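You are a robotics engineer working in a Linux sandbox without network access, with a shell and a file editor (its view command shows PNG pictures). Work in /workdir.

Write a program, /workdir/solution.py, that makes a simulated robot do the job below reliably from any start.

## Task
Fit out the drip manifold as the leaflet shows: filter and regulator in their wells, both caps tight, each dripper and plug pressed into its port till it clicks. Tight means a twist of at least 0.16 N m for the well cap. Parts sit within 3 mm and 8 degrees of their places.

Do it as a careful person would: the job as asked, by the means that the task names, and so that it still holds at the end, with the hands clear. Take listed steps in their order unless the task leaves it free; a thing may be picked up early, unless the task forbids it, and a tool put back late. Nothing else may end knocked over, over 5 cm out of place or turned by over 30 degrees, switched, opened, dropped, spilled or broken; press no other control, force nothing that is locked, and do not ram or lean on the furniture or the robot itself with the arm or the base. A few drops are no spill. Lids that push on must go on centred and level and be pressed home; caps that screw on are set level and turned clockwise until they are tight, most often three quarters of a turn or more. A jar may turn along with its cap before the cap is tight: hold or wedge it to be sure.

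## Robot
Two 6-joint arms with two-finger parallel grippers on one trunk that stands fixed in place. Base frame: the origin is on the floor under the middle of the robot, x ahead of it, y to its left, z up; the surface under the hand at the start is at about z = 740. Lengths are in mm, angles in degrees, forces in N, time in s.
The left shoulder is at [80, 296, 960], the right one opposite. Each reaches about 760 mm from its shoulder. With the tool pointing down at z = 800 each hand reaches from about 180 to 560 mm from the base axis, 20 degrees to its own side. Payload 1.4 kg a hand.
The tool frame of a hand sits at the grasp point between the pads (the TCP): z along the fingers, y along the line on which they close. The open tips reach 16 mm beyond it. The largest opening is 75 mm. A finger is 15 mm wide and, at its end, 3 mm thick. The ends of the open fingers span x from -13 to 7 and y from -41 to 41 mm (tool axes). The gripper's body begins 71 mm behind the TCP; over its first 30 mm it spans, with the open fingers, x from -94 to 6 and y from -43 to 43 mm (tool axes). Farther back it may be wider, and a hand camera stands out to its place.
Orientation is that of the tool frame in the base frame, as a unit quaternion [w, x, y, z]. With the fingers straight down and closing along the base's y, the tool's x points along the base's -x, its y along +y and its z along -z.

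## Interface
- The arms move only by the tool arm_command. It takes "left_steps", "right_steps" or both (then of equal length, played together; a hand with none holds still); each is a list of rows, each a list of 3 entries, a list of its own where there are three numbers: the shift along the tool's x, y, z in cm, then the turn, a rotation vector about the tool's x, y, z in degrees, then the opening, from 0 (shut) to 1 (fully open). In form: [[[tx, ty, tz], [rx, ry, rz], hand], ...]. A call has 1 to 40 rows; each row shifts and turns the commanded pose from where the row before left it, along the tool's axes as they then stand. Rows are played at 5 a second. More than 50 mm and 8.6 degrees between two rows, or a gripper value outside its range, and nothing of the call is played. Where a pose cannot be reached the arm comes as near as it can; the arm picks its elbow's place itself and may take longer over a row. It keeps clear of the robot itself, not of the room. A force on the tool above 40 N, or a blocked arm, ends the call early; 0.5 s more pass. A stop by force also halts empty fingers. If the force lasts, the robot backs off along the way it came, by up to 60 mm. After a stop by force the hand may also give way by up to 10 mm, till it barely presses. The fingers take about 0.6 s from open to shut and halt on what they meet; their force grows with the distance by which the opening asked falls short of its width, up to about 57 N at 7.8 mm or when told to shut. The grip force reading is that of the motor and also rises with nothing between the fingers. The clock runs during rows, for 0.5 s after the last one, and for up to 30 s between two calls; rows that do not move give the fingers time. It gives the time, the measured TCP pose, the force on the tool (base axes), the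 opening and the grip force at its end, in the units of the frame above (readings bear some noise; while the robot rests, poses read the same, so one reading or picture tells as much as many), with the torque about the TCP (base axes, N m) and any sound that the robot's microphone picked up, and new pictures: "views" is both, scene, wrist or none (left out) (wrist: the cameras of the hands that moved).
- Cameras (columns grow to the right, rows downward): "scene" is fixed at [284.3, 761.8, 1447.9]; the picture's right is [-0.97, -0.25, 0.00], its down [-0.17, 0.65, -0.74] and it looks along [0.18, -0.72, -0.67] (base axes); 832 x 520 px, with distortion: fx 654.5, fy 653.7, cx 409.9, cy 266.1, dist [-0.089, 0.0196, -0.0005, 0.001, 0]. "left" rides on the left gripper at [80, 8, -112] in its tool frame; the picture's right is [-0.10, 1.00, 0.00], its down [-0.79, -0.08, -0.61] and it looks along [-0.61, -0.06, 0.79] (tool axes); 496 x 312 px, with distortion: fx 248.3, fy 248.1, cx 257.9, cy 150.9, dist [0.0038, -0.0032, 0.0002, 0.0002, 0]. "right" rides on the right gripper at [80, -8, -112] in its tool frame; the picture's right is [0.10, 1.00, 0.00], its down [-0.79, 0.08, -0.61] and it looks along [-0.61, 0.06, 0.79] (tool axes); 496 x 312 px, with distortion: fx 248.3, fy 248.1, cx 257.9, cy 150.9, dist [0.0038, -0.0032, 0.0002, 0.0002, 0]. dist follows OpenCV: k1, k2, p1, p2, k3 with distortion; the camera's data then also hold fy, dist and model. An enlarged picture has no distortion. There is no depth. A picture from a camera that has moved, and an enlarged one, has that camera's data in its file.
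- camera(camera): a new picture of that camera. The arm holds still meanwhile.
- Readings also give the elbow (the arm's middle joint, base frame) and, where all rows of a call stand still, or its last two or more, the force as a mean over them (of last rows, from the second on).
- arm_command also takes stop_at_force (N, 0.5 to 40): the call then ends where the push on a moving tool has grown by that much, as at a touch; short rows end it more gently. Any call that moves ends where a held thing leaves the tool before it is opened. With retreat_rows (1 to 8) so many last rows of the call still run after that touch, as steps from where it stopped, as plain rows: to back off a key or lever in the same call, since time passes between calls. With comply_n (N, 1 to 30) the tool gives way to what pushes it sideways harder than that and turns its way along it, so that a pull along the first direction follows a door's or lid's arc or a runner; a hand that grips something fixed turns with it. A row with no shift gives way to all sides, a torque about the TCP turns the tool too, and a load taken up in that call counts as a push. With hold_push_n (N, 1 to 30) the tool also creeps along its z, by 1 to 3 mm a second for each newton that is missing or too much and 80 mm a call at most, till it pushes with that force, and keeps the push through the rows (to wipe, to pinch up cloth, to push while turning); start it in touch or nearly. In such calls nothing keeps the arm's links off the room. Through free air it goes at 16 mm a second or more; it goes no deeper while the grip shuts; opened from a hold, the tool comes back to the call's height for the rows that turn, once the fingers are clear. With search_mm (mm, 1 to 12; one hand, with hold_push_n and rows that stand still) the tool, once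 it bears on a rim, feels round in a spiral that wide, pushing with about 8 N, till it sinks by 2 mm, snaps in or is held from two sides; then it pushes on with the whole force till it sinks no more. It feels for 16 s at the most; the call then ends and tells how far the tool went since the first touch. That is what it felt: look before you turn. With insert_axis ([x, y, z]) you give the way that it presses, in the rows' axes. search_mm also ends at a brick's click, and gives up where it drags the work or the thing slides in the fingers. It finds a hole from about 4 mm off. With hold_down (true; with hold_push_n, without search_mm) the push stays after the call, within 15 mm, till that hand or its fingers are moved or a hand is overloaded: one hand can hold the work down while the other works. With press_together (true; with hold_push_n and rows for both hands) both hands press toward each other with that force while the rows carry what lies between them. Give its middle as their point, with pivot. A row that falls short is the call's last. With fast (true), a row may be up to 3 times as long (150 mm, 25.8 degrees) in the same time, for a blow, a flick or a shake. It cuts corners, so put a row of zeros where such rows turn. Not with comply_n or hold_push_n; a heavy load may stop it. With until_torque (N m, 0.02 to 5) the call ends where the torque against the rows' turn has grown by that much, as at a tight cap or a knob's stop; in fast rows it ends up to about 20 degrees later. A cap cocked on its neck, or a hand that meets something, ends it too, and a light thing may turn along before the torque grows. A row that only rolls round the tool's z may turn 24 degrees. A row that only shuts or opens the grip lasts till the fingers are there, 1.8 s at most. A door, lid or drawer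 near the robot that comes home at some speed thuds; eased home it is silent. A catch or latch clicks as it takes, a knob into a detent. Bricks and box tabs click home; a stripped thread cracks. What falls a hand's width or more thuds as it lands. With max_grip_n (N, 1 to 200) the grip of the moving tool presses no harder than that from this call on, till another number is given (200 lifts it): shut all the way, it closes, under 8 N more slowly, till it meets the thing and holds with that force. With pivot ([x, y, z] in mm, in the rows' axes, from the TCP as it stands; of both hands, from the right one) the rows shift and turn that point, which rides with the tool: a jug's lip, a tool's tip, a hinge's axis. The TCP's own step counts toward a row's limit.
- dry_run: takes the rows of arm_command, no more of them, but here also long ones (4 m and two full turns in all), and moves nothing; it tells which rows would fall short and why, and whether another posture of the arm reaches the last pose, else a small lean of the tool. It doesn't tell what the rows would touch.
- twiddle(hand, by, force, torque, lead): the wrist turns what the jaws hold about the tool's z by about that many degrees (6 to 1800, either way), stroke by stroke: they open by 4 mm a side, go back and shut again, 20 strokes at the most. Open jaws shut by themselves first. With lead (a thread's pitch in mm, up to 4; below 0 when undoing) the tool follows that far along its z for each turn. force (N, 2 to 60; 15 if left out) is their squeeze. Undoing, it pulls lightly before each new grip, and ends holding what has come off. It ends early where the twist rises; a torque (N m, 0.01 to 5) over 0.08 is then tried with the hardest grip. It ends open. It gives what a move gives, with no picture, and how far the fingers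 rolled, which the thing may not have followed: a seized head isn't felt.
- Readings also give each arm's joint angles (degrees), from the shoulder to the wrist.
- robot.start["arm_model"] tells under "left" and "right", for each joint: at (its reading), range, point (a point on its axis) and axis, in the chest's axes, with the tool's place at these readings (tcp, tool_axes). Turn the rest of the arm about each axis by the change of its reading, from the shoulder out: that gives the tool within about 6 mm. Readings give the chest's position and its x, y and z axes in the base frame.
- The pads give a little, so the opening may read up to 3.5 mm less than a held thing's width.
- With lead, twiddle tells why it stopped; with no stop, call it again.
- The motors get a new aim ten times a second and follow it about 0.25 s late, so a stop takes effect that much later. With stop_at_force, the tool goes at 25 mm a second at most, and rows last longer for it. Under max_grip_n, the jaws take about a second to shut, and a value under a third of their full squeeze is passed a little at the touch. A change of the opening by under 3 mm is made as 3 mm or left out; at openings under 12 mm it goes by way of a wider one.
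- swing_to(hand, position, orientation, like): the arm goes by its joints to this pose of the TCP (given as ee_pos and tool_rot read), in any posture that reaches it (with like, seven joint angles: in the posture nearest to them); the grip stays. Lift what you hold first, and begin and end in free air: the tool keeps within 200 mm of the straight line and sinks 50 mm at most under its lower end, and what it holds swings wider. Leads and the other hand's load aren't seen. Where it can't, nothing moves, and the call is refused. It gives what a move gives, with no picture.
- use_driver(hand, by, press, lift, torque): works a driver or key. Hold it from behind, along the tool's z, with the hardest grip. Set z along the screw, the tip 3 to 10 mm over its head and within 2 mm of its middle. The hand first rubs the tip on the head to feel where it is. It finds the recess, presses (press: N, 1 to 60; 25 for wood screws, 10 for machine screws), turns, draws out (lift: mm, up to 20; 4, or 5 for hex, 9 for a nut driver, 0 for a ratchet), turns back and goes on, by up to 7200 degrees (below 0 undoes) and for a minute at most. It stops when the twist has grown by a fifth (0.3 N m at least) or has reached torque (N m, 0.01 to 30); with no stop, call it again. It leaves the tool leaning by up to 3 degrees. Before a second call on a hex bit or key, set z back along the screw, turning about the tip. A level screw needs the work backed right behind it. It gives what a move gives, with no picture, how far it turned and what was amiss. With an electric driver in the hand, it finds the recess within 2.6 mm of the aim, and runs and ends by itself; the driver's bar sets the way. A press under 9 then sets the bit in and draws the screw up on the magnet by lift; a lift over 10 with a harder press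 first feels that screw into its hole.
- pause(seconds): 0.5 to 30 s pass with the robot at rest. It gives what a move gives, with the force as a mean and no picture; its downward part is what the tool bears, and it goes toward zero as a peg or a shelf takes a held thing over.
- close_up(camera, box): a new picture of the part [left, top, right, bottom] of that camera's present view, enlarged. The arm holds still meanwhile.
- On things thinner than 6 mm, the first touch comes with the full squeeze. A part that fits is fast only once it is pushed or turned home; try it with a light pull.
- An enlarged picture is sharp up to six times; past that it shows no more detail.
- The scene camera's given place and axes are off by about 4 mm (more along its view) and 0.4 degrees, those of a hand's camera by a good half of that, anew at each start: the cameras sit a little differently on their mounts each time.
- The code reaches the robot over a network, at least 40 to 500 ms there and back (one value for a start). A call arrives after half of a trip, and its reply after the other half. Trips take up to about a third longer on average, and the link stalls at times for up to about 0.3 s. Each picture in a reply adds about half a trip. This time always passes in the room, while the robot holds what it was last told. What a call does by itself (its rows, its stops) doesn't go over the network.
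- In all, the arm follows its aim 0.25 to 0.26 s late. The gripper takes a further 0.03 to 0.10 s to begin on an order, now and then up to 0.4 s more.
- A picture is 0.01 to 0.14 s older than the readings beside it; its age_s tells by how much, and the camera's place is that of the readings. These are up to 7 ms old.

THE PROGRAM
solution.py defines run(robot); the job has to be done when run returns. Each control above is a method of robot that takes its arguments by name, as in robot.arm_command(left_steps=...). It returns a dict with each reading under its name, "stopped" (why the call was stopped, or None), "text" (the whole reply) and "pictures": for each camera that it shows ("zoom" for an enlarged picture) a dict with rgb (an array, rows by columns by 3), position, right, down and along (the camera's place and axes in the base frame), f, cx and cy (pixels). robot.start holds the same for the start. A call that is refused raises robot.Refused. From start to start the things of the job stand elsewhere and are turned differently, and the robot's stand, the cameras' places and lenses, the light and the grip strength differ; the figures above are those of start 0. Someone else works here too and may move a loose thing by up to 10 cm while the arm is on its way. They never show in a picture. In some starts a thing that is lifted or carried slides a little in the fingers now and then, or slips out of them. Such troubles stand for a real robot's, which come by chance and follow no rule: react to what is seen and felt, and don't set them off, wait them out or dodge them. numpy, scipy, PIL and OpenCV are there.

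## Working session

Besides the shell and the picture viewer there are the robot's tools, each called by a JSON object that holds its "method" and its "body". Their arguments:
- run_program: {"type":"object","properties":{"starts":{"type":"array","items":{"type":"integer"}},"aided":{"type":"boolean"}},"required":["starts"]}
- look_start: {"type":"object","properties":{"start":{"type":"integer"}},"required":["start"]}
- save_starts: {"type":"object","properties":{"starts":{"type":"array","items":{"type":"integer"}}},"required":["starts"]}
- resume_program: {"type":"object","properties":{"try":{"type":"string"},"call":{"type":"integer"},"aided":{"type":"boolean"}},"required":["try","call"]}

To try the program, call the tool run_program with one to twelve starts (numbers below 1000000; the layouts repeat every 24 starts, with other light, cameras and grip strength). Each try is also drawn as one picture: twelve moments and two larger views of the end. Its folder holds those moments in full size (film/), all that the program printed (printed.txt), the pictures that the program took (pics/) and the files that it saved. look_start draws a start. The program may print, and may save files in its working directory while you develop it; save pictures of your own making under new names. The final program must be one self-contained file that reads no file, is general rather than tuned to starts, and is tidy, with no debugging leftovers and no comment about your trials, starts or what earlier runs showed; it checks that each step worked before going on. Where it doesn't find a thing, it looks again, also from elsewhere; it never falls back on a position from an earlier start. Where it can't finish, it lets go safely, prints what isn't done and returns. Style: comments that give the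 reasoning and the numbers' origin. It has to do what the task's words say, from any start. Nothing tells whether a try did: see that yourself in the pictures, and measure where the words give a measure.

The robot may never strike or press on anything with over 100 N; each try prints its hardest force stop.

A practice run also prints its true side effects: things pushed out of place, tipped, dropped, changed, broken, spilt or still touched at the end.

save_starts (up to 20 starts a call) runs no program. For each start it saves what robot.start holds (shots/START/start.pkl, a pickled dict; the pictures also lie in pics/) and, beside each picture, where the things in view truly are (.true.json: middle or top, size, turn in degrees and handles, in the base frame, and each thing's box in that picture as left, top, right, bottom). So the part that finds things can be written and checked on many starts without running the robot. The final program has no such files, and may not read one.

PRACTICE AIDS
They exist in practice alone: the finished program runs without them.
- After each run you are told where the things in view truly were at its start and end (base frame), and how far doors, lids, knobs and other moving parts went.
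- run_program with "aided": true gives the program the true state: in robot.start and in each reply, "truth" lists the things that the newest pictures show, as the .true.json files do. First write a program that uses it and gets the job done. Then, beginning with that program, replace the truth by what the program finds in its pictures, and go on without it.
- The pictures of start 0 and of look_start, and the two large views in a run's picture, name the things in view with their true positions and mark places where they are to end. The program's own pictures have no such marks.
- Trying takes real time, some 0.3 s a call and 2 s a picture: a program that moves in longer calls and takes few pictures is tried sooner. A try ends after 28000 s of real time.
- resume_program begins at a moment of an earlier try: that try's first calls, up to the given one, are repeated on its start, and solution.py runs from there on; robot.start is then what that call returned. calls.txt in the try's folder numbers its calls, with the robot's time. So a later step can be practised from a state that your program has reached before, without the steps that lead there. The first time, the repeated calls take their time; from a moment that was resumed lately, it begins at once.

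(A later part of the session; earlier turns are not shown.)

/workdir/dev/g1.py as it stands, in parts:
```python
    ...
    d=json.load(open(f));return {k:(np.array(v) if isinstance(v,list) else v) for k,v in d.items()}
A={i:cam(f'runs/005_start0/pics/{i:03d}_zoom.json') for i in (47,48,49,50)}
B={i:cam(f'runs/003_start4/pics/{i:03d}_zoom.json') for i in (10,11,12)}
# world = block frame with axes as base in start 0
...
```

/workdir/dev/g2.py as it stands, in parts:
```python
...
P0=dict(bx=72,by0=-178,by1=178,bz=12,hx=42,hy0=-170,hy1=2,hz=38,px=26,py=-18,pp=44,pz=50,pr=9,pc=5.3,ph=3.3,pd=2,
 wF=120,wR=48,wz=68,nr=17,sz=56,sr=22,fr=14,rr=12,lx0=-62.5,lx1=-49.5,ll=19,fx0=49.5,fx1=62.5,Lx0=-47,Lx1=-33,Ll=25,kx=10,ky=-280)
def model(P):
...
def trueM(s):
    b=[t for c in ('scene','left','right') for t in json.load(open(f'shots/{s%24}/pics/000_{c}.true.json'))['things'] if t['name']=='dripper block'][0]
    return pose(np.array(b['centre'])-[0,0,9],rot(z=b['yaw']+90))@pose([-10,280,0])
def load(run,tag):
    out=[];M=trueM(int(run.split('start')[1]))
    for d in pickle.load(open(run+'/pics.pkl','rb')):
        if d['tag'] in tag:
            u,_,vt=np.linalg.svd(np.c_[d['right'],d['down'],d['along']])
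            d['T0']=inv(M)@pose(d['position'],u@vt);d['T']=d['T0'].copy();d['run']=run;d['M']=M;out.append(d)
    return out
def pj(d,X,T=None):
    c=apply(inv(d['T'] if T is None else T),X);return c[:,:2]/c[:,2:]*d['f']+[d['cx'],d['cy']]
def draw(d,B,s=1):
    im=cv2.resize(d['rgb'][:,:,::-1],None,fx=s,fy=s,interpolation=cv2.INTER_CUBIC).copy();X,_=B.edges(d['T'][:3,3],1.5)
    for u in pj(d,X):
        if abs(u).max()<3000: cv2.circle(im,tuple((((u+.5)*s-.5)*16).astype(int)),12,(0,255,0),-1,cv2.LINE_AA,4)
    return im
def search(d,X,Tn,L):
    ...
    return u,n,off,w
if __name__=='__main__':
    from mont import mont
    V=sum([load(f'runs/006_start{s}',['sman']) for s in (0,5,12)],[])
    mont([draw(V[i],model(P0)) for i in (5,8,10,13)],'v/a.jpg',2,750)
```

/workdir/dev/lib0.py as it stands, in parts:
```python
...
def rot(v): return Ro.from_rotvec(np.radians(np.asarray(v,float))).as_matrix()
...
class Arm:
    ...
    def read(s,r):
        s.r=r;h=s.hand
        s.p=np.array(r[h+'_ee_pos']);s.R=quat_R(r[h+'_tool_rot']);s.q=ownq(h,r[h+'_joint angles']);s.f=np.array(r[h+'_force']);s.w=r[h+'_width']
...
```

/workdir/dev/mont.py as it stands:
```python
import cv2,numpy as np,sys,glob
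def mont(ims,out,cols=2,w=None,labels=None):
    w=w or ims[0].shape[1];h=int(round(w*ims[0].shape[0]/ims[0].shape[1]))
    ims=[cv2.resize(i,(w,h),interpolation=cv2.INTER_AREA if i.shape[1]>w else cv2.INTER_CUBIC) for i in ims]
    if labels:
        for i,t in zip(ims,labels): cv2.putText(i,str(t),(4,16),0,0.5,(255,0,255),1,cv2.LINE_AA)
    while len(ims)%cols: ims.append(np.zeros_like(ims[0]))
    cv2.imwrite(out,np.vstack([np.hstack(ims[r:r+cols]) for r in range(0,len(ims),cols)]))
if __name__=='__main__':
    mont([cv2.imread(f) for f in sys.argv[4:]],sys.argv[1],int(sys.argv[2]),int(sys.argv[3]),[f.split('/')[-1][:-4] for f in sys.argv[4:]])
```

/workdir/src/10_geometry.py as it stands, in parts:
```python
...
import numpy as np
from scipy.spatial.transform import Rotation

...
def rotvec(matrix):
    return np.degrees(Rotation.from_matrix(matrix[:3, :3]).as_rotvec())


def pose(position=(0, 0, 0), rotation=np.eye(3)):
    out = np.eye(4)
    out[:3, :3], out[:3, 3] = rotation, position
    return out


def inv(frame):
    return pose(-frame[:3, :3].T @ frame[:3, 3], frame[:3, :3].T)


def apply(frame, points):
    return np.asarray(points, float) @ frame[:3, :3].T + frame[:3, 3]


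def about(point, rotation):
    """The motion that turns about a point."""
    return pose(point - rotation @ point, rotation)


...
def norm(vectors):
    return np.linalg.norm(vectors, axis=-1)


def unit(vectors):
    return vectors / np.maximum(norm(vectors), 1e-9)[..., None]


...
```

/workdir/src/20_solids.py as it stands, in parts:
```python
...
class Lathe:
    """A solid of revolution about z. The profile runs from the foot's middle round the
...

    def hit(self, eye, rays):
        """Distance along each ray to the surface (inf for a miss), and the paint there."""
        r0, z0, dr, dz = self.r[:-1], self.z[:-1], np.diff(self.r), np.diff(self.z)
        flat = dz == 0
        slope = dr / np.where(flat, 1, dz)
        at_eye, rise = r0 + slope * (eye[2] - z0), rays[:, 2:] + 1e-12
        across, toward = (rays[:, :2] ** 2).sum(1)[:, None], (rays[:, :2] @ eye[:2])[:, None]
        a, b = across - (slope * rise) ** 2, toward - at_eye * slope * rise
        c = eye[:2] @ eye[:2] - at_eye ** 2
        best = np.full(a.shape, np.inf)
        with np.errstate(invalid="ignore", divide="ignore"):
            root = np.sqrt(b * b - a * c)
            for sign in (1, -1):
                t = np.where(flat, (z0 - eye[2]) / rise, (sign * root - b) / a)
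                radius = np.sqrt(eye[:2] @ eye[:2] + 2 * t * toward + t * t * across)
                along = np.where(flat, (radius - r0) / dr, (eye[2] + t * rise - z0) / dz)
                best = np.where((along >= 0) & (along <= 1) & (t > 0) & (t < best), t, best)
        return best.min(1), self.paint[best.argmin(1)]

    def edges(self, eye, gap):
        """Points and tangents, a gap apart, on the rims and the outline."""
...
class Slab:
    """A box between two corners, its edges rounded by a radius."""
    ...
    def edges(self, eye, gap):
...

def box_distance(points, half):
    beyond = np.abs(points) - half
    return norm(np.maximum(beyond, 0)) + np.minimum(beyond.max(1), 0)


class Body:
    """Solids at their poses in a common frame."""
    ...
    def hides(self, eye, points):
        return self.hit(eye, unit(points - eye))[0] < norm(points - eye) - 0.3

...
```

View /workdir/v/a.jpg

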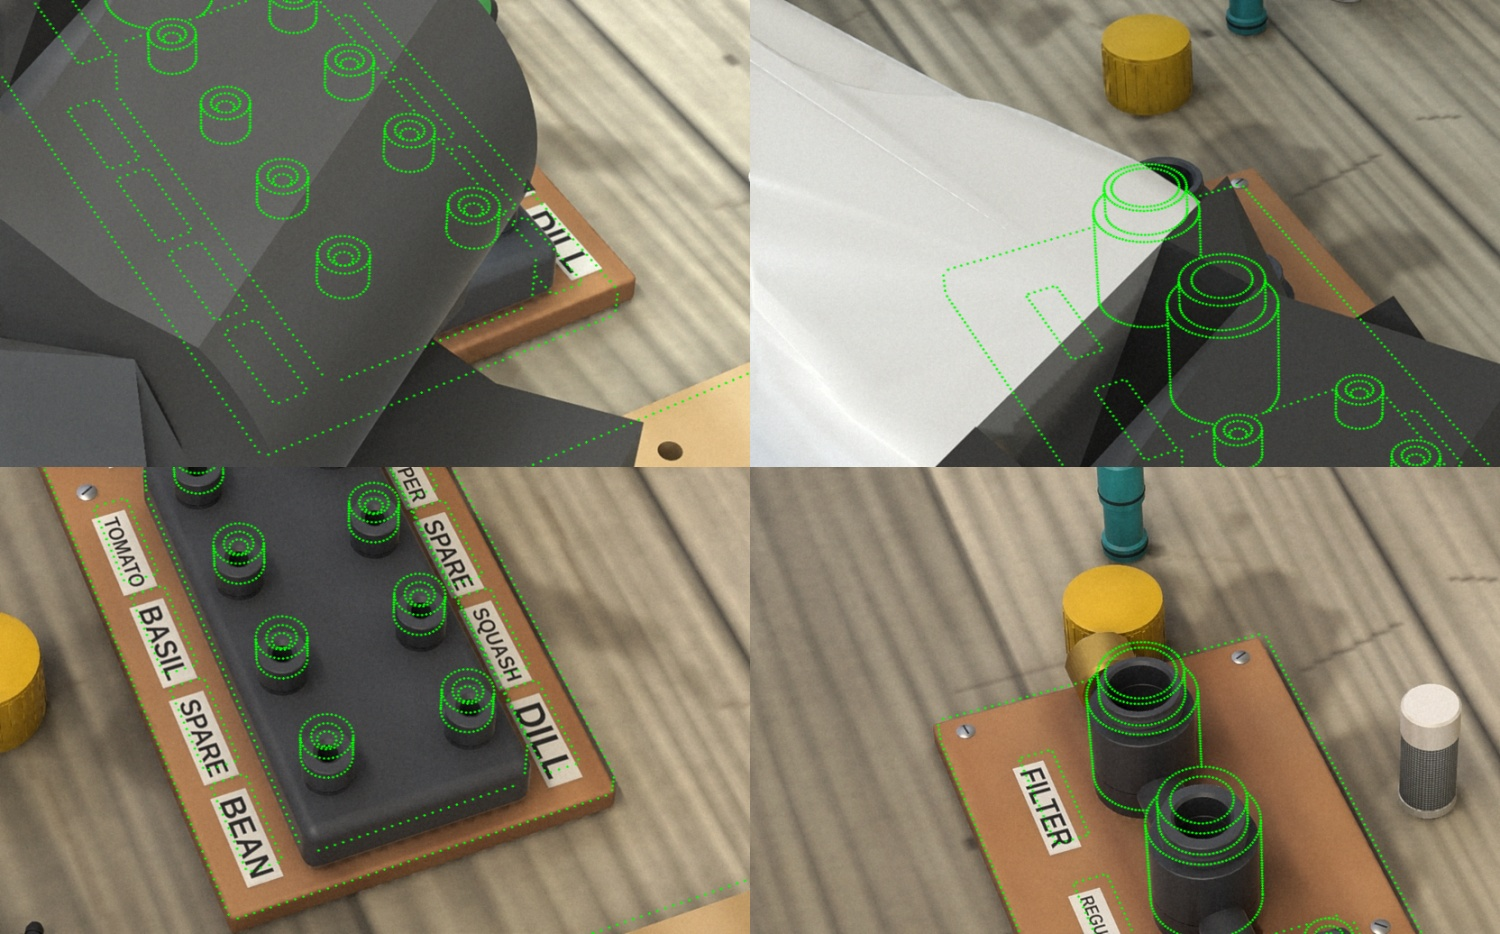

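```bash
cd /workdir; cat > dev/g3.py <<'EOF'
from g2 import *
from mont import mont
def alledges(B,eye,gap):
    P=[];T=[]
    for s,pl in B.pieces:
        p,t=s.edges(apply(inv(pl),eye),gap);P.append(apply(pl,p));T.append(t@pl[:3,:3].T)
    return np.vstack(P),np.vstack(T)
def bundle(V,P,model,Ls,occ=None,gap=1.37,free=None,psig=3.,centre=None,show=True):
    keys=list(P) if free is None else free
    groups=sorted({d['g'] for d in V});nk=len(keys)
    for L in Ls:
        B=model(P);Bs=[model({**P,k:P[k]+1e-4}) for k in keys]
        N=nk+6*len(groups);H=np.diag(np.r_[np.full(nk,1/psig**2),np.full(N-nk,.1)]);g=np.zeros(N);rs=[]
        for d in V:
            eye=d['T'][:3,3];X,T=alledges(B,eye,gap)
            m=~(B+occ if occ else B).hides(eye,X)&(apply(inv(d['T']),X)[:,2]>20)
            if 'hand' in d: m&=~d['hand'].hides(np.zeros(3),apply(inv(d['T']),X))
            u,n,off,w=search(d,X[m],T[m],L*d.get('ls',1))
            w=w/(1+(off/max(.6,L/4))**2)**2;J=np.zeros((len(u),N))
            for i,b in enumerate(Bs):
                X2=alledges(b,eye,gap)[0]
                if len(X2)==len(X): J[:,i]=((pj(d,X2[m])-u)*n).sum(1)/1e-4
            o=nk+6*groups.index(d['g'])
            for i in range(6):
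                e=np.eye(6)[i]*1e-3;J[:,o+i]=((pj(d,X[m],pose(e[:3],rot(*e[3:]))@d['T'])-u)*n).sum(1)/1e-3
            H+=J.T@(w[:,None]*J);g+=J.T@(w*off);rs.append(np.sqrt((w*off**2).sum()/max(w.sum(),1e-9)))
        x=np.linalg.solve(H,g)
        for i,k in enumerate(keys): P[k]+=x[i]
        for d in V:
            e=x[nk+6*groups.index(d['g']):][:6];d['T']=pose(e[:3],rot(*e[3:]))@d['T']
    if show: print(np.mean(rs),{k:round(float(v),2) for k,v in P.items()})
    return P
if __name__=='__main__':
    V=sum([load(f'runs/006_start{s}',['sman']) for s in (0,12)],[])
    M=trueM(4)
    for i in (10,11,12):
        d=json.load(open(f'runs/003_start4/pics/{i:03d}_zoom.json'));d['rgb']=cv2.imread(f'runs/003_start4/pics/{i:03d}_zoom.png')[:,:,::-1]
        d['T']=inv(M)@pose(d['position'],np.c_[d['right'],d['down'],d['along']]);d['T0']=d['T'].copy();d['run']='4';V.append(d)
    V=load('runs/005_start0',['sman'])+V[5:9]+V[10:]
    for d in V:d['g']=d['run']
    P=dict(P0,pz=47,py=-21,wz=65,hz=35,bz=10,wF=117,wR=45,sz=53,hy0=-173,hy1=-1,Lx0=-46,Lx1=-32)
    bundle(V,P,model,[30,20,20],pipe,free=[])
    bundle(V,P,model,[14,14,10,10,7,7,5,4,3,3,2,2,2],pipe)
    pickle.dump((V,P),open('v/sman.pkl','wb'))
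    mont([draw(V[i],model(P)) for i in (1,7,4,8)],'v/a.jpg',2,750)
EOF
rm v/a.jpg; time python3 dev/g3.py
```

```text
3.163611299165166 {'bx': 72.0, 'by0': -178.0, 'by1': 178.0, 'bz': 10.0, 'hx': 42.0, 'hy0': -173.0, 'hy1': -1.0, 'hz': 35.0, 'px': 26.0, 'py': -21.0, 'pp': 44.0, 'pz': 47.0, 'pr': 9.0, 'pc': 5.3, 'ph': 3.3, 'pd': 2.0, 'wF': 117.0, 'wR': 45.0, 'wz': 65.0, 'nr': 17.0, 'sz': 53.0, 'sr': 22.0, 'fr': 14.0, 'rr': 12.0, 'lx0': -62.5, 'lx1': -49.5, 'll': 19.0, 'fx0': 49.5, 'fx1': 62.5, 'Lx0': -46.0, 'Lx1': -32.0, 'Ll': 25.0, 'kx': 10.0, 'ky': -280.0}
0.3390207582553568 {'bx': 70.85, 'by0': -175.6, 'by1': 178.11, 'bz': 12.59, 'hx': 42.18, 'hy0': -174.03, 'hy1': 0.5, 'hz': 35.9, 'px': 26.01, 'py': -21.02, 'pp': 44.23, 'pz': 49.4, 'pr': 8.93, 'pc': 3.65, 'ph': 3.4, 'pd': 1.0, 'wF': 117.69, 'wR': 44.35, 'wz': 65.65, 'nr': 16.53, 'sz': 53.49, 'sr': 21.0, 'fr': 12.47, 'rr': 11.1, 'lx0': -63.17, 'lx1': -50.01, 'll': 18.83, 'fx0': 48.87, 'fx1': 62.0, 'Lx0': -47.06, 'Lx1': -36.07, 'Ll': 25.18, 'kx': 9.63, 'ky': -282.19}
real	0m39.137s
user	0m53.853s
sys	0m0.287s
```

View /workdir/v/a.jpg

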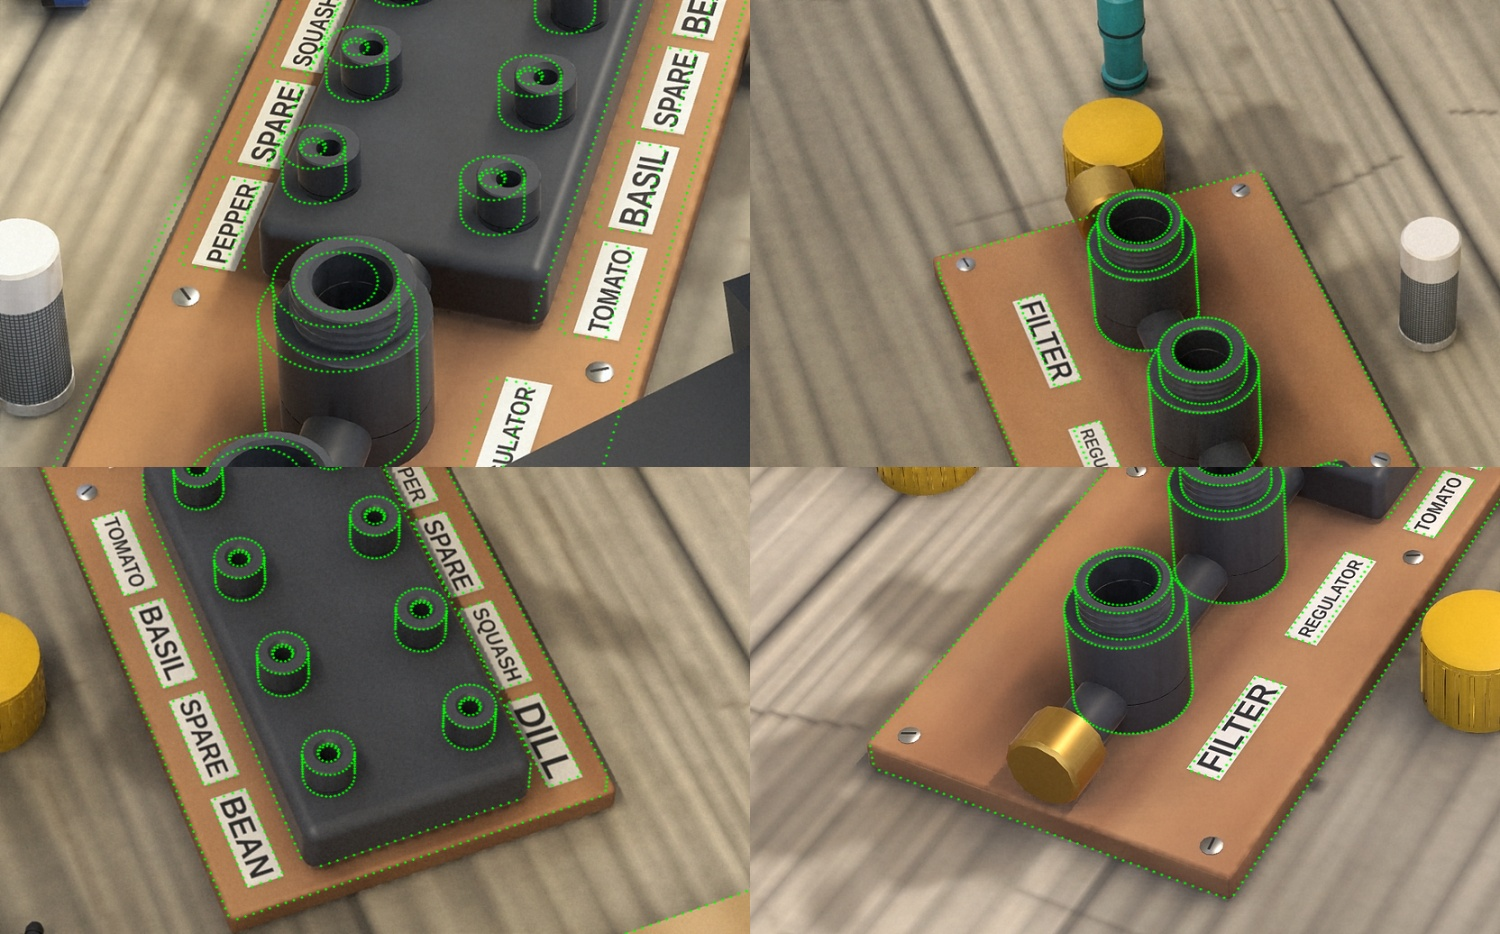

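```bash
cd /workdir; cat > dev/c1.py <<'EOF'
from g2 import *
def feat(c):
    c=np.asarray(c,float);s=c.sum(-1)+.15
    return np.stack([np.log(s/3),(c[...,0]-c[...,1])/s,(c[...,1]-c[...,2])/s],-1)
B=model(dict(P0,py=-21,wF=117,wR=45))
S={}
for s in range(24):
    st=pickle.load(open(f'shots/{s}/start.pkl','rb'));M=trueM(s)
    d=st['pictures']['scene'];K=np.array([[d['f'],0,d['cx']],[0,d['fy'],d['cy']],[0,0,1]])
    im=cv2.undistort(d['rgb'],K,d['dist']).astype(float);T=inv(M)@pose(d['position'],np.c_[d['right'],d['down'],d['along']])
    v,u=np.mgrid[:520,:832];rays=unit(np.c_[(u.ravel()-d['cx'])/d['f'],(v.ravel()-d['cy'])/d['f'],np.ones(u.size)])@T[:3,:3].T
    dep,pa=B.hit(T[:3,3],rays);G=T[:3,3]-rays*T[2,3]/rays[:,2:]
    tab=(pa<0)&(abs(G[:,0])<200)&(abs(G[:,1])<400);px=im.reshape(-1,3);ref=np.median(px[tab&(px.sum(1)>270)],0)
    F=feat(px/ref)
    out=[s,ref,[np.median(st['pictures'][h]['rgb'][:120].reshape(-1,3),0) for h in('left','right')]]
    if s%3==0:print(out,d['f'])
    S.setdefault('table',[]).append(np.percentile(F[tab&(px.sum(1)>270)],[10,50,90],axis=0))
    for k,n,c in((0,'board',F[:,1]>.06),(1,'dark',F[:,0]<-.4),(3,'block',F[:,2]>.03),(2,'label',F[:,0]>.2)):
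        if ((pa==k)&c).sum()>50:S.setdefault(n,[]).append(np.percentile(F[(pa==k)&c],[10,50,90],axis=0))
    for t in json.load(open(f'shots/{s}/pics/000_scene.true.json'))['things']:
        if 'box' in t and 'block' not in t['name']:
            l,tp,r,b=t['box'];f=feat(d['rgb'][tp:b,l:r].reshape(-1,3)/ref)
            m=norm(f[:,1:])>.15 if 'plug' not in t['name'] and 'filter' not in t['name'] else (f[:,2]<-.03)&(f[:,0]>-.2)
            if m.sum()>20:S.setdefault(t['name'],[]).append(np.percentile(f[m],[10,50,90],axis=0))
np.set_printoptions(precision=3)
for n,v in S.items():
    v=np.array(v);print(n,'med',np.median(v[:,1],0),'sd between',v[:,1].std(0),'10/90',np.median(v[:,0],0),np.median(v[:,2],0))
EOF
python3 dev/c1.py
```

```text
[0, array([149., 140., 118.]), [array([158., 143., 118.]), array([154., 138., 112.])]] 654.5
[3, array([124., 118.,  99.]), [array([131., 117.,  95.]), array([128., 117.,  95.])]] 554.5
[6, array([131., 126., 104.]), [array([116., 106.,  91.]), array([147., 138., 113.])]] 552.6
[9, array([133., 127., 111.]), [array([121., 122., 111.]), array([137., 135., 120.])]] 546.6
[12, array([142., 129., 107.]), [array([133., 127., 111.]), array([120., 106.,  87.])]] 593.4
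[15, array([126., 122., 108.]), [array([131., 126., 113.]), array([132., 124., 110.])]] 562.1
[18, array([141., 132., 115.]), [array([168., 157., 134.]), array([156., 143., 117.])]] 654.5
[21, array([131., 122.,  99.]), [array([139., 122.,  97.]), array([134., 121., 102.])]] 654.5
table med [ 0.047 -0.    -0.003] sd between [0.003 0.002 0.003] 10/90 [-0.139 -0.005 -0.011] [0.267 0.006 0.009]
board med [-0.2    0.086  0.05 ] sd between [0.066 0.004 0.004] 10/90 [-0.662  0.071  0.037] [-0.021  0.097  0.063]
dark med [-0.807 -0.02  -0.058] sd between [0.075 0.004 0.006] 10/90 [-1.303 -0.032 -0.072] [-0.584  0.013 -0.026]
block med [0.131 0.039 0.052] sd between [0.177 0.003 0.004] 10/90 [-0.668  0.03   0.039] [0.226 0.05  0.068]
label med [ 0.354 -0.001 -0.026] sd between [0.038 0.004 0.004] 10/90 [ 0.226 -0.012 -0.037] [ 0.462  0.015 -0.01 ]
mesh filter med [ 0.479 -0.014 -0.039] sd between [0.082 0.003 0.004] 10/90 [ 0.137 -0.019 -0.044] [ 0.533 -0.01  -0.032]
pressure regulator med [-0.419 -0.213 -0.075] sd between [0.143 0.008 0.009] 10/90 [-0.645 -0.243 -0.085] [-0.027 -0.162 -0.058]
well cap med [-0.03   0.067  0.253] sd between [0.163 0.004 0.013] 10/90 [-0.542  0.054  0.184] [0.101 0.083 0.288]
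red dripper med [-0.506  0.263 -0.001] sd between [0.193 0.032 0.008] 10/90 [-0.896  0.174 -0.016] [-0.194  0.336  0.019]
blue dripper med [-0.352 -0.087 -0.229] sd between [0.168 0.011 0.022] 10/90 [-0.756 -0.106 -0.269] [-0.076 -0.058 -0.165]
blanking plug med [ 0.487 -0.013 -0.034] sd between [0.105 0.003 0.002] 10/90 [ 0.267 -0.016 -0.038] [ 0.545 -0.01  -0.031]
green dripper med [-0.482 -0.198  0.138] sd between [0.169 0.017 0.018] 10/90 [-0.934 -0.253  0.1  ] [-0.207 -0.138  0.18 ]
```

```bash
cd /workdir; python3 - <<'EOF'
s=open('src/10_geometry.py').read()
s=s.replace("from scipy.spatial.transform","from scipy.spatial import ConvexHull\nfrom scipy.spatial.transform")
open('src/10_geometry.py','w').write(s)
s=open('src/20_solids.py').read()
s=s.replace('''def box_distance(''','''class Hull:
    """The convex solid round some corners."""

    def __init__(self, corners, paint):
        self.place, self.paint, self.hull = np.eye(4), paint, ConvexHull(corners)
        self.normals, self.offsets = self.hull.equations[:, :3], self.hull.equations[:, 3]

    def hit(self, eye, rays):
        slope = rays @ self.normals.T + 1e-12
        t = -(self.normals @ eye + self.offsets) / slope
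        near, far = np.where(slope < 0, t, 0).max(1), np.where(slope > 0, t, np.inf).min(1)
        return np.where(near <= far, near, np.inf), np.full(len(rays), self.paint)

    def edges(self, eye, gap):
        """The outline: where a face turned to the eye meets one turned away."""
        facing = self.normals @ eye + self.offsets > 0
        points, tangents = [np.zeros((0, 3))], [np.zeros((0, 3))]
        for face, corner in np.argwhere(facing[:, None] & ~facing[self.hull.neighbors]):
            a, b = self.hull.points[np.delete(self.hull.simplices[face], corner)]
            count = max(1, int(norm(b - a) / gap))
            points.append(a + (np.arange(count)[:, None] + 0.5) / count * (b - a))
            tangents.append(np.tile(unit(b - a), (count, 1)))
        return np.vstack(points), np.vstack(tangents)

    def bounds(self):
        low, high = self.hull.min_bound, self.hull.max_bound
        return (low + high) / 2, (high - low) / 2

    def distance(self, points):
        return (points @ self.normals.T + self.offsets).max(1)


def box_distance(''')
s=s.replace('''    def hit(self, eye, rays):
        depth, paint =''','''    def moved(self, motion):
        there = Body()
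        there.pieces = [(solid, motion @ place) for solid, place in self.pieces]
        return there

    def hit(self, eye, rays):
        depth, paint =''')
open('src/20_solids.py','w').write(s)
EOF
cat > src/30_things.py <<'EOF'
# --------------------------------------------------------------------------------------
# The things of the job. Their sizes are measured from enlarged pictures.
# --------------------------------------------------------------------------------------

# A colour is taken relative to the bench's, which cancels the light and the camera's cast,
# as (log of brightness, red - green, green - blue), the last two as shares of the sum.
# Each paint has a mean and a spread; brightness spreads widely because of shading.
BENCH, BOARD, LABEL, BLOCK, DARK, SIDE, BLACK, WHITE, MESH, TEAL, YELLOW, RED, GREEN, BLUE = range(14)
PAINT_MEAN, PAINT_SPREAD = np.array([
    [(0.00, 0.000, 0.000), (0.30, 0.010, 0.012)],
    [(-0.20, 0.086, 0.050), (0.35, 0.016, 0.016)],
    [(0.33, -0.003, -0.026), (0.25, 0.012, 0.012)],
    [(0.10, 0.039, 0.052), (0.35, 0.012, 0.014)],
    [(-0.70, -0.022, -0.055), (0.30, 0.016, 0.020)],
    [(-1.00, -0.018, -0.050), (0.35, 0.020, 0.024)],
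    [(-1.50, -0.012, -0.035), (0.50, 0.025, 0.030)],
    [(0.35, -0.013, -0.036), (0.30, 0.010, 0.012)],
    [(-0.45, -0.020, -0.050), (0.40, 0.014, 0.016)],
    [(-0.35, -0.210, -0.075), (0.45, 0.050, 0.025)],
    [(-0.05, 0.067, 0.250), (0.45, 0.025, 0.055)],
    [(-0.45, 0.270, 0.000), (0.45, 0.075, 0.025)],
    [(-0.45, -0.200, 0.138), (0.45, 0.060, 0.045)],
    [(-0.35, -0.087, -0.230), (0.45, 0.028, 0.055)]], np.float32).transpose(1, 0, 2)

BENCH_Z = 740.0

P=dict(bx=70.5,by0=-177,by1=177,bz=12,hx=42,hy0=-174,hy1=0,hz=36,px=26,py=-21,pp=44,pz=49,pr=9,pc=5.3,ph=3.4,pd=2,
 wF=117.5,wR=44.5,wz=65.5,nr=16.5,sz=53.5,sr=21,fr=13,rr=11,lx0=-62.5,lx1=-49.5,ll=19,fx0=49.5,fx1=62.5,Lx0=-48,Lx1=-35,Ll=25,kx=10,ky=-282)
def manifold_solids(P=P):
    g=lambda k:P[k];S=[Slab([-g('bx'),g('by0'),-1],[g('bx'),g('by1'),g('bz')],BOARD,1.5),Slab([-g('hx'),g('hy0'),g('bz')-2],[g('hx'),g('hy1'),g('hz')],DARK,4)]
    port=[(0,g('hz'),1),(g('pr'),g('hz'),SIDE),(g('pr'),g('pz'),SIDE),(g('pc'),g('pz'),DARK),(g('ph'),g('pz')-g('pd'),DARK),(g('ph'),g('hz')+1,BLACK),(0,g('hz')+1,BLACK)]
    for i in range(4):
        y=g('py')-i*g('pp')
        for s in (1,-1): S.append(Lathe(port,pose([s*g('px'),y,0])))
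        S.append(Slab([g('lx0'),y-g('ll'),g('bz')-1.5],[g('lx1'),y+g('ll'),g('bz')+.1],LABEL))
        S.append(Slab([g('fx0'),y-g('ll'),g('bz')-1.5],[g('fx1'),y+g('ll'),g('bz')+.1],LABEL))
    for y,r in ((g('wF'),g('fr')),(g('wR'),g('rr'))):
        S.append(Lathe([(0,g('bz'),1),(g('sr'),g('bz'),SIDE),(g('sr'),g('sz'),SIDE),(g('nr'),g('sz'),DARK),(g('nr'),g('wz'),SIDE),(r,g('wz'),DARK),(r,30,BLACK),(0,30,BLACK)],pose([0,y,0])))
        S.append(Slab([g('Lx0'),y-g('Ll'),g('bz')-1.5],[g('Lx1'),y+g('Ll'),g('bz')+.1],LABEL))
    return S
MANIFOLD=manifold_solids()
PIPE=[Lathe([(0,0,DARK),(10,0,DARK),(10,158,DARK),(15,158,YELLOW),(15,176,YELLOW),(0,176,YELLOW)],pose([0,0,26],rot(x=-90)))]
DRIPPER_BLOCK=[Slab([-78,-326,0],[98,-238,18],BLOCK)]
F=dict(x0=-3,x1=6,tip=16,t0=2.5,t1=21,t2=24,sx=-55,x2=6)
def fingers(width,F=F):
    """The two wedge-shaped fingers in the tool frame, from (x, z, thickness) of their corners."""
    corners = [(F['x0'], F['tip'], F['t0']), (F['x1'], F['tip'], F['t0']), (F['x2'], -48, F['t1']), (F['x2'], -71, F['t2']), (F['sx'], -53, 18), (-62, -71, 24)]
    return [Hull([(x, side * (width / 2 + out * thick), z) for x, z, thick in corners for out in (0, 1)], SIDE)
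            for side in (1, -1)]


GRIPPER_BODY = [Slab((-94, -66, -100), (8, 66, -62), SIDE)]


EOF
cat > src/40_vision.py <<'EOF'
# --------------------------------------------------------------------------------------
# Vision: a model is laid on a picture first by its colours, then exactly by its edges.
# --------------------------------------------------------------------------------------

def camera_pose(picture):
    u, _, v = np.linalg.svd(np.c_[picture["right"], picture["down"], picture["along"]])
    return pose(picture["position"], u @ v)


def colour_features(rgb):
    total = rgb.sum(-1) + 0.15      # the constant keeps the grain in black from reading as colour
    return np.stack([np.log(total / 3), (rgb[..., 0] - rgb[..., 1]) / total,
                     (rgb[..., 1] - rgb[..., 2]) / total], -1)


class View:
    """A picture without distortion, the pose of its camera and what stands in front of it."""

    def __init__(self, picture, place, bench_colour, cover=Body()):
        self.rgb = cv2.GaussianBlur((picture["rgb"] / bench_colour).astype(np.float32), (0, 0), 0.7)
        self.f, self.centre = picture["f"], np.array([picture["cx"], picture["cy"]])
        self.size = np.array(self.rgb.shape[1::-1])
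        self.place, self.cover, self._chances = place, cover, None

    @property
    def eye(self):
        return self.place[:3, 3]

    @property
    def chances(self):
        """For each pixel, the chance of each paint."""
        if self._chances is None:
            off = (colour_features(self.rgb)[:, :, None] - PAINT_MEAN) / PAINT_SPREAD
            like = (1 + (off * off).sum(-1) / 8) ** -5.5
            # Paints that look alike stand in for each other.
            for group in ([DARK, SIDE, BLACK, MESH], [WHITE, LABEL]):
                like[..., group] = like[..., group].max(-1, keepdims=True)
            total = np.delete(like, [SIDE, BLACK, MESH, LABEL], -1).sum(-1, keepdims=True)
            self._chances = like / (total + 2e-3)       # the constant is "none of them"
        return self._chances

    def project(self, points):
        local = apply(inv(self.place), points)
        return self.centre + self.f * local[..., :2] / np.maximum(local[..., 2:], 1.0)

    def rays(self, pixels):
        return unit(np.c_[(pixels - self.centre) / self.f, np.ones(len(pixels))]) @ self.place[:3, :3].T

    def scale(self, point):
        """Pixels to the millimetre at a point."""
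        return self.f / np.maximum(apply(inv(self.place), point)[..., 2], 1.0)

    def shows(self, points, margin=3):
        pixels = self.project(points)
        inside = ((pixels > margin) & (pixels < self.size - 1 - margin)).all(1)
        return inside & ~self.cover.hides(np.zeros(3), apply(inv(self.place), points))

    def grid(self, stride):
        u, v = np.meshgrid(np.arange(0, self.size[0], stride), np.arange(0, self.size[1], stride))
        return np.c_[u.ravel(), v.ravel()], u.shape

    def sample(self, image, pixels):
        return cv2.remap(image, pixels.astype(np.float32), None, cv2.INTER_LINEAR,
                         borderMode=cv2.BORDER_REPLICATE)


class Freedom:
    """How far a body may be from where it is thought to be: spreads along the base's axes
    and about them through a pivot. A fit's unknowns are multiples of these."""

    def __init__(self, pivot, shift, turn):
        self.pivot, self.spread = np.array(pivot), np.r_[np.ones(3) * shift, np.ones(3) * turn]

    def motion(self, amounts):
        step = amounts * self.spread
        return pose(step[:3]) @ about(self.pivot, rot(*step[3:]))


def fit_colours(view, body, freedom, others=Body()):
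    """The motion that best lays a large body's paints on the picture: a seeded random search
    that narrows round its best draws."""
    pixels, shape = view.grid(view.size[0] // 120)
    rays = view.rays(pixels)
    depth, paint = body.hit(view.eye, rays)
    on = np.isfinite(depth)
    # A band of bench round the outline keeps the body from shrinking into a patch of its colour.
    near = cv2.erode(np.where(on, depth, 1e6).reshape(shape).astype(np.float32), np.ones((5, 5))).ravel()
    depth, paint = np.where(on, depth, near), np.where(on, paint, BENCH)
    covered = np.isfinite(view.cover.hit(np.zeros(3), rays @ view.place[:3, :3])[0])
    use = np.flatnonzero((depth < 1e5) & ~covered & (others.hit(view.eye, rays)[0] > depth))
    if len(use) < 30:
        return np.eye(4)
    random = np.random.default_rng(0)
    use = random.permutation(use)[:700]
    points, paint = view.eye + depth[use, None] * rays[use], paint[use]
    covered = cv2.resize(covered.reshape(shape).astype(np.uint8), tuple(view.size)) > 0
    gains = np.pad(np.where(covered[..., None], 0.5, view.chances), ((1, 1), (1, 1), (0, 0)), constant_values=0.5)
    mean, scatter = np.zeros(6), np.eye(6)
    for blur in np.geomspace(6, 1, 12):
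        soft = cv2.blur(gains, (2 * int(blur) + 1,) * 2)
        draws = random.multivariate_normal(mean, scatter, 300)
        at = view.project(np.array([apply(freedom.motion(draw), points) for draw in draws]))
        at = np.clip(at + 1.5, 0, view.size + 1).astype(int)
        score = soft[at[..., 1], at[..., 0], paint].mean(1) - 0.002 * (draws ** 2).sum(1)
        best = draws[np.argsort(-score)[:30]]
        mean, scatter = best.mean(0), (best - mean).T @ (best - mean) / len(best)
    return freedom.motion(mean)


def edge_model(view, body, others, gap):
    """The body's edge points that the picture shows, their tangents, and the change of colour
    to be expected across each (zero where the same paint lies on both sides)."""
    points, tangents = body.edges(view.eye, gap)
    shown = view.shows(points) & ~others.hides(view.eye, points)
    points, tangents = points[shown], tangents[shown]
    pixels, normals = edge_normals(view, points, tangents)
    whole = body + others + view.cover.moved(view.place)
    ahead, behind = (np.maximum(whole.hit(view.eye, view.rays(pixels + side * normals))[1], BENCH)
                     for side in (1.5, -1.5))
    return points, tangents, (PAINT_MEAN[ahead] - PAINT_MEAN[behind]) * EDGE_WEIGHTS


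# Shading changes brightness but not hue, so a step in hue counts for more.
EDGE_WEIGHTS = np.array([1.0, 7.0, 7.0], np.float32)


def edge_normals(view, points, tangents):
    pixels = view.project(points)
    along = unit(view.project(points + 0.05 * tangents) - pixels)
    return pixels, np.c_[-along[:, 1], along[:, 0]]


def find_edges(view, pixels, normals, change, reach):
    """How far along each normal the picture has the expected edge, and how clear it is (0 to 1)."""
    steps, rows = np.arange(-np.ceil(reach) - 2.5, np.ceil(reach) + 2.6, 0.5), np.arange(len(pixels))
    line, along = pixels[:, None] + steps[:, None] * normals[:, None], normals[:, None, ::-1] * [1, -1]
    rgb = np.mean([view.sample(view.rgb, line + aside * along) for aside in (-1.5, 0, 1.5)], axis=0)
    features = colour_features(rgb) * EDGE_WEIGHTS
    seen = features[:, 6:] - features[:, :-6]
    known = norm(change)[:, None] > 0
    agree = (unit(seen) * unit(change)[:, None]).sum(-1)
    clear = np.where(known, norm(seen) * np.maximum(agree, 0) ** 2, 0.6 * norm(seen))
    clear = clear / (clear + np.maximum(0.12, 0.3 * norm(change))[:, None])
    # The edge itself lies where the plain colour changes fastest.
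    slope = norm(rgb[:, 2:] - rgb[:, :-2])
    before, here, after = slope[:, 1:-3], slope[:, 2:-2], slope[:, 3:-1]
    steps = steps[3:-3]
    clear = clear * ((here >= before) & (here > after))
    best = (clear * np.exp(-0.7 * (steps / reach) ** 2)).argmax(1)
    bend = np.minimum((before - 2 * here + after)[rows, best], -1e-9)
    return steps[best] + np.clip(0.25 * (before - after)[rows, best] / bend, -0.3, 0.3), clear[rows, best]


def fit_edges(views, body, freedom, others=Body(), reach=2.0, gap=1.5, start=np.eye(4)):
    """Move a body till its edges lie on those of the pictures, seeking them up to `reach` mm
    off. Gives the motion and the share of its edges between two paints that were found."""
    amounts = np.r_[apply(start, freedom.pivot) - freedom.pivot, rotvec(start)] / freedom.spread
    found = expected = 0
    for step, share in enumerate((1, 1, 0.7, 0.5, 0.35, 0.25, 0.15, 0.15)):
        motion = freedom.motion(amounts)
        if step in (0, 3, 6):
            models = [edge_model(view, body.moved(motion), others, gap) for view in views]
            back = inv(motion)
        matrix, pull, found, expected = np.eye(6), -amounts, 0, 0
        for view, (points, tangents, change) in zip(views, models):
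            if len(points) < 5:
                continue
            points, tangents = apply(motion @ back, points), tangents @ (motion @ back)[:3, :3].T
            pixels, normals = edge_normals(view, points, tangents)
            scale = np.median(view.scale(points))
            span = max(2.0, share * reach * scale)
            off, clear = find_edges(view, pixels, normals, change, span)
            rest = apply(inv(motion), points)
            slopes = np.stack([((view.project(apply(freedom.motion(amounts + 1e-3 * e), rest)) - pixels)
                                * normals).sum(1) / 1e-3 for e in np.eye(6)], 1)
            weight = clear ** 2 / (1 + (off / (0.4 * span)) ** 2) ** 2
            matrix, pull = matrix + slopes.T @ (weight[:, None] * slopes), pull + slopes.T @ (weight * off)
            strong = norm(change) > 0.35
            found += (strong & (clear > 0.3) & (abs(off) < max(1.0, 0.35 * scale))).sum()
            expected += strong.sum()
        amounts = amounts + np.linalg.solve(matrix, pull)
    return freedom.motion(amounts), found / (expected + 10)


EOF
cat > dev/common.py <<'EOF'
import pickle,json,glob,sys,time,os
for _f in sorted(glob.glob('/workdir/src/[0-9]*.py')): exec(compile(open(_f).read(),_f,'exec'))
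from mont import mont
np.set_printoptions(precision=2,suppress=True,linewidth=170)
def things(s):
    T={}
    for c in ('scene','left','right'):
        for t in json.load(open(f'/workdir/shots/{s%24}/pics/000_{c}.true.json'))['things']: T[(t['name'],tuple(t['centre']))]=t
    return list(T.values())
def trueM(s):
    b=[t for t in things(s) if t['name']=='dripper block'][0]
    return pose(np.array(b['centre'])-[0,0,9],rot(z=b['yaw']+90))@pose(-DRIPPER_BLOCK[0].place[:3,3]*[1,1,0])
def draw(v,B,s=1,gap=1.5,im=None,col=(0,255,0)):
    if im is None: im=cv2.resize(np.clip(v.rgb[:,:,::-1]*[118,135,145],0,255).astype(np.uint8),None,fx=s,fy=s,interpolation=cv2.INTER_CUBIC).copy()
    if B.pieces:
      X,_=B.edges(v.eye,gap)
      for u in v.project(X):
        if abs(u).max()<3000: cv2.circle(im,tuple((((u+.5)*s-.5)*16).astype(int)),9,col,-1,cv2.LINE_AA,4)
    return im
EOF
cat > dev/g4.py <<'EOF'
from common import *
out=[];ims=[]
for s in (0,5,12):
    D=pickle.load(open(f'runs/006_start{s}/pics.pkl','rb'));M=trueM(s);st=pickle.load(open(f'shots/{s}/start.pkl','rb'))
    B=Body(MANIFOLD+DRIPPER_BLOCK,M);O=Body(PIPE,M)
    for d in D:
        if d['tag'] not in('man','manz'):continue
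        px=st['pictures'][d['cam']]['rgb'][:100,200:].reshape(-1,3);ref=np.median(px,0)
        C=camera_pose(d);tool=pose(d['p'],d['R'])
        v=View(d,C,ref,Body(fingers(d['w']-5)+fingers(d['w']+5)+GRIPPER_BODY,inv(C)@tool))
        if d['tag']=='man':
            t=time.time();fr=Freedom(d['p'],8,3);m0=fit_colours(v,B+O,fr);t1=time.time()
            m,q=fit_edges([v],B,fr,O,reach=3,gap=3,start=m0)
            E=inv(m)@tool
            if s==0:print(d['cam'],d['q'],'%.2f'%q,E[:3,3]-d['p'],rotvec(inv(tool)@E),np.median(d['rgb'][290:,200:300].reshape(-1,3),0))
        v._chances=None
        out.append(dict(d,v=v,m=m,qual=q,s=s,M=M,tool=tool,C=C))
        if d['tag']=='man':ims.append(draw(v,B.moved(m)+Body(fingers(d['w']),tool),1.5,3))
print(t1-t,time.time()-t1,np.sort([o['qual'] for o in out])[:20])
for o in out:o['ref']=np.median(o['rgb']/np.maximum(o.pop('v').rgb,1e-3),axis=(0,1))
pickle.dump(out,open('v/wman.pkl','wb'));mont(ims[::33],'v/a.jpg',2)
EOF
rm v/a.jpg; time python3 dev/g4.py
```

```text
left [-22.8  -1.3 125.   32.7   7.5 -19.2] 0.79 [2.55 1.87 1.57] [ 0.5  -1.59  4.85] [74. 72. 72.]
left [-38.9  56.   44.2  76.9  13.  -56.6] 0.66 [ 0.28 -0.7  -2.59] [ 0.83 -1.77  4.28] [70. 68. 66.]
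left [-24.1  52.1  54.1  70.6 -20.7  63.5] 0.72 [ 3.3  -5.97 -3.69] [-1.6  -0.49  5.25] [52. 51. 53.]
left [-14.2   5.5 117.4  36.1  -3.2  38.7] 0.77 [ 5.71 -2.92  0.58] [-0.51 -1.46  5.26] [44. 45. 48.]
left [-19.7  23.6  98.7  42.2  -3.  -55.8] 0.77 [ 0.6   3.41 -1.3 ] [ 1.27 -0.9   5.15] [74. 72. 72.]
left [-14.3  28.9  92.1  47.1  -9.    5.2] 0.71 [ 3.61 -0.63 -1.66] [-0.35 -1.68  5.24] [72. 71. 71.]
left [ -8.1  15.4 111.7  35.  -21.   73.9] 0.79 [ 3.58 -4.73  1.31] [-1.53 -0.35  5.49] [45. 45. 47.]
left [  9.   24.1  98.7  52.5 -31.3  86.1] 0.82 [ 3.92 -3.59 -0.72] [-1.7  -0.18  5.63] [46. 47. 50.]
left [-17.2  38.8  67.2  69.8 -17.4  23. ] 0.83 [ 4.82 -0.64 -3.54] [-0.79 -1.68  5.26] [66. 65. 65.]
left [-43.3  34.4  72.4  66.7  13.5 -13.7] 0.70 [ 2.18 -2.71 -1.83] [-0.14 -1.57  4.58] [71. 69. 67.]
left [-24.7  23.  102.9  34.1  -9.3  44.8] 0.73 [ 3.88 -4.35  0.23] [-1.27 -1.    5.3 ] [51. 53. 58.]
left [-27.4  23.   92.7  49.1  -2.4 -50. ] 0.69 [ 0.39  1.46 -1.12] [ 1.1  -1.5   5.02] [78.  76.  76.5]
left [ -1.5  15.1 109.5  42.  -27.2  60.5] 0.76 [ 4.55 -2.73  0.67] [-1.25 -0.6   5.6 ] [43. 45. 49.]
left [-53.3  42.5  67.8  66.4  29.8 -84. ] 0.72 [-1.69 -1.67 -0.65] [ 0.94 -0.64  4.16] [79. 76. 73.]
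left [-10.   12.8 100.9  54.2  -6.1 -45.1] 0.79 [ 0.57  2.43 -1.49] [ 0.98 -1.27  5.25] [71. 70. 69.]
left [-26.2  41.4  69.8  62.   -6.1  60.3] 0.82 [ 4.64 -3.83 -1.8 ] [-1.71 -0.8   4.67] [57. 57. 58.]
left [-28.8  21.  108.1  25.6  -6.7  17.9] 0.65 [ 4.42 -0.7   0.98] [-1.07 -1.37  5.06] [62. 62. 63.]
left [-26.9  34.1  80.2  62.5  15.1 -50.5] 0.72 [-0.46 -0.24  0.08] [ 1.36 -1.05  5.11] [74. 71. 69.]
left [-42.1  27.8  96.4  34.3  11.3 -33.6] 0.74 [ 1.61 -0.02 -0.25] [ 0.1  -1.58  4.49] [68. 66. 65.]
left [-28.9  28.5  80.5  58.   -6.9  39.8] 0.82 [ 3.89 -5.02 -1.75] [-1.37 -1.31  5.16] [57. 56. 57.]
left [-22.5  44.4  64.5  70.9  -0.9  55.9] 0.79 [ 3.39 -6.03 -3.62] [-1.75 -1.25  4.86] [64. 63. 64.]
left [-10.   35.5  76.4  66.8 -11.   24.9] 0.81 [ 4.49 -0.89 -3.49] [-0.8  -1.27  5.3 ] [71. 70. 71.]
right [ 45.4  40.   70.3  44.4   3.9 -34.5] 0.80 [0.65 3.15 0.74] [ 0.52  0.28 -0.35] [45. 44. 45.]
right [ 39.4  34.1  83.2  41.2   4.  -18.4] 0.71 [ 1.59  1.95 -0.49] [ 0.31  0.05 -0.58] [65. 63. 62.]
right [ 37.7  54.8  40.6  72.9   6.2 -15.3] 0.80 [ 1.6   2.98 -0.13] [ 0.68 -0.   -0.54] [62. 60. 58.]
right [45.5 57.6 35.9 75.7 -9.1 31.4] 0.66 [1.95 1.7  0.51] [ 0.82 -0.59  0.11] [61. 59. 58.]
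right [33.5 43.8 61.5 65.   7.4  5.5] 0.63 [ 0.78  1.73 -1.95] [ 0.9  -0.41 -0.51] [75. 73. 71.]
right [ 50.2  28.2  89.5  45.9 -18.3  40.1] 0.73 [0.95 1.15 1.09] [ 0.61 -0.68 -0.08] [61. 59. 58.]
right [ 29.5  26.1  95.4  39.    8.  -33. ] 0.72 [1.4  1.97 0.43] [ 0.32  0.39 -0.4 ] [62. 60. 58.]
right [ 51.5  23.  101.8  34.3 -21.6  44.6] 0.73 [0.76 0.26 0.76] [ 0.44 -0.95 -0.24] [50. 48. 46.]
right [ 37.   23.1 104.2  21.4  10.1  -1.3] 0.70 [ 0.25  2.03 -1.13] [ 1.08 -0.68 -0.49] [67. 64. 62.]
right [ 45.   51.3  53.5  61.7  -8.8 -29.4] 0.77 [2.48 1.61 0.78] [ 0.28  0.01 -0.1 ] [52.5 51.  50. ]
right [50.5 31.1 91.3 26.8 -5.3  5.2] 0.70 [ 1.95 -0.32 -0.76] [ 1.01 -0.69 -0.27] [50. 49. 48.]
right [50.4 33.2 78.6 41.1 -5.5  6.6] 0.68 [ 0.92  0.21 -0.13] [ 0.92 -1.01 -0.23] [54. 52. 51.]
right [ 46.8  16.1 116.5  14.3  -8.2  14.7] 0.69 [-1.54  3.02  1.06] [ 0.87 -0.56 -0.4 ] [60. 59. 60.]
right [ 20.6  19.8 102.8  35.9  20.3 -34.4] 0.71 [1.19 1.02 1.59] [ 0.53  0.41 -0.41] [66. 64. 61.]
right [ 45.4  45.7  59.7  49.5   6.6 -10.1] 0.69 [1.92 1.14 1.18] [ 0.32 -0.11 -0.19] [68. 66. 64.]
right [ 45.5  45.6  66.   44.1   3.  -26.6] 0.77 [ 1.83  1.36 -0.17] [ 0.23 -0.12 -0.12] [51. 50. 50.]
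right [ 20.3  37.9  81.5  46.2  29.8 -57.6] 0.72 [ 0.8   3.19 -1.89] [ 0.43  0.73 -0.4 ] [55. 51. 47.]
right [ 34.7  49.5  50.   68.9   9.7 -34.2] 0.76 [ 3.26  1.36 -0.11] [ 0.31  0.08 -0.32] [60. 57. 54.]
right [ 63.9  57.5  39.7  71.7 -30.6  62.3] 0.75 [1.47 2.02 1.01] [ 0.3  -0.89 -0.12] [41. 42. 45.]
right [40.3 57.7 45.  61.7  8.7 17.4] 0.66 [ 1.1   1.02 -2.55] [ 0.84 -0.39 -0.26] [68. 65. 63.]
right [ 30.5  55.   44.8  75.8   8.6 -49.7] 0.76 [ 1.32  4.49 -1.66] [ 0.57  0.6  -0.46] [65. 61. 56.]
right [ 52.6  15.5 115.1  24.6 -24.7  46.2] 0.77 [ 0.82 -0.03  1.89] [ 0.35 -0.71 -0.21] [50. 48. 47.]
0.30924391746520996 0.10874533653259277 [0.61 0.61 0.63 0.64 0.65 0.65 0.65 0.65 0.65 0.65 0.66 0.66 0.66 0.66 0.66 0.66 0.67 0.68 0.68 0.68]
real	0m55.012s
user	0m53.617s
sys	0m1.628s
```

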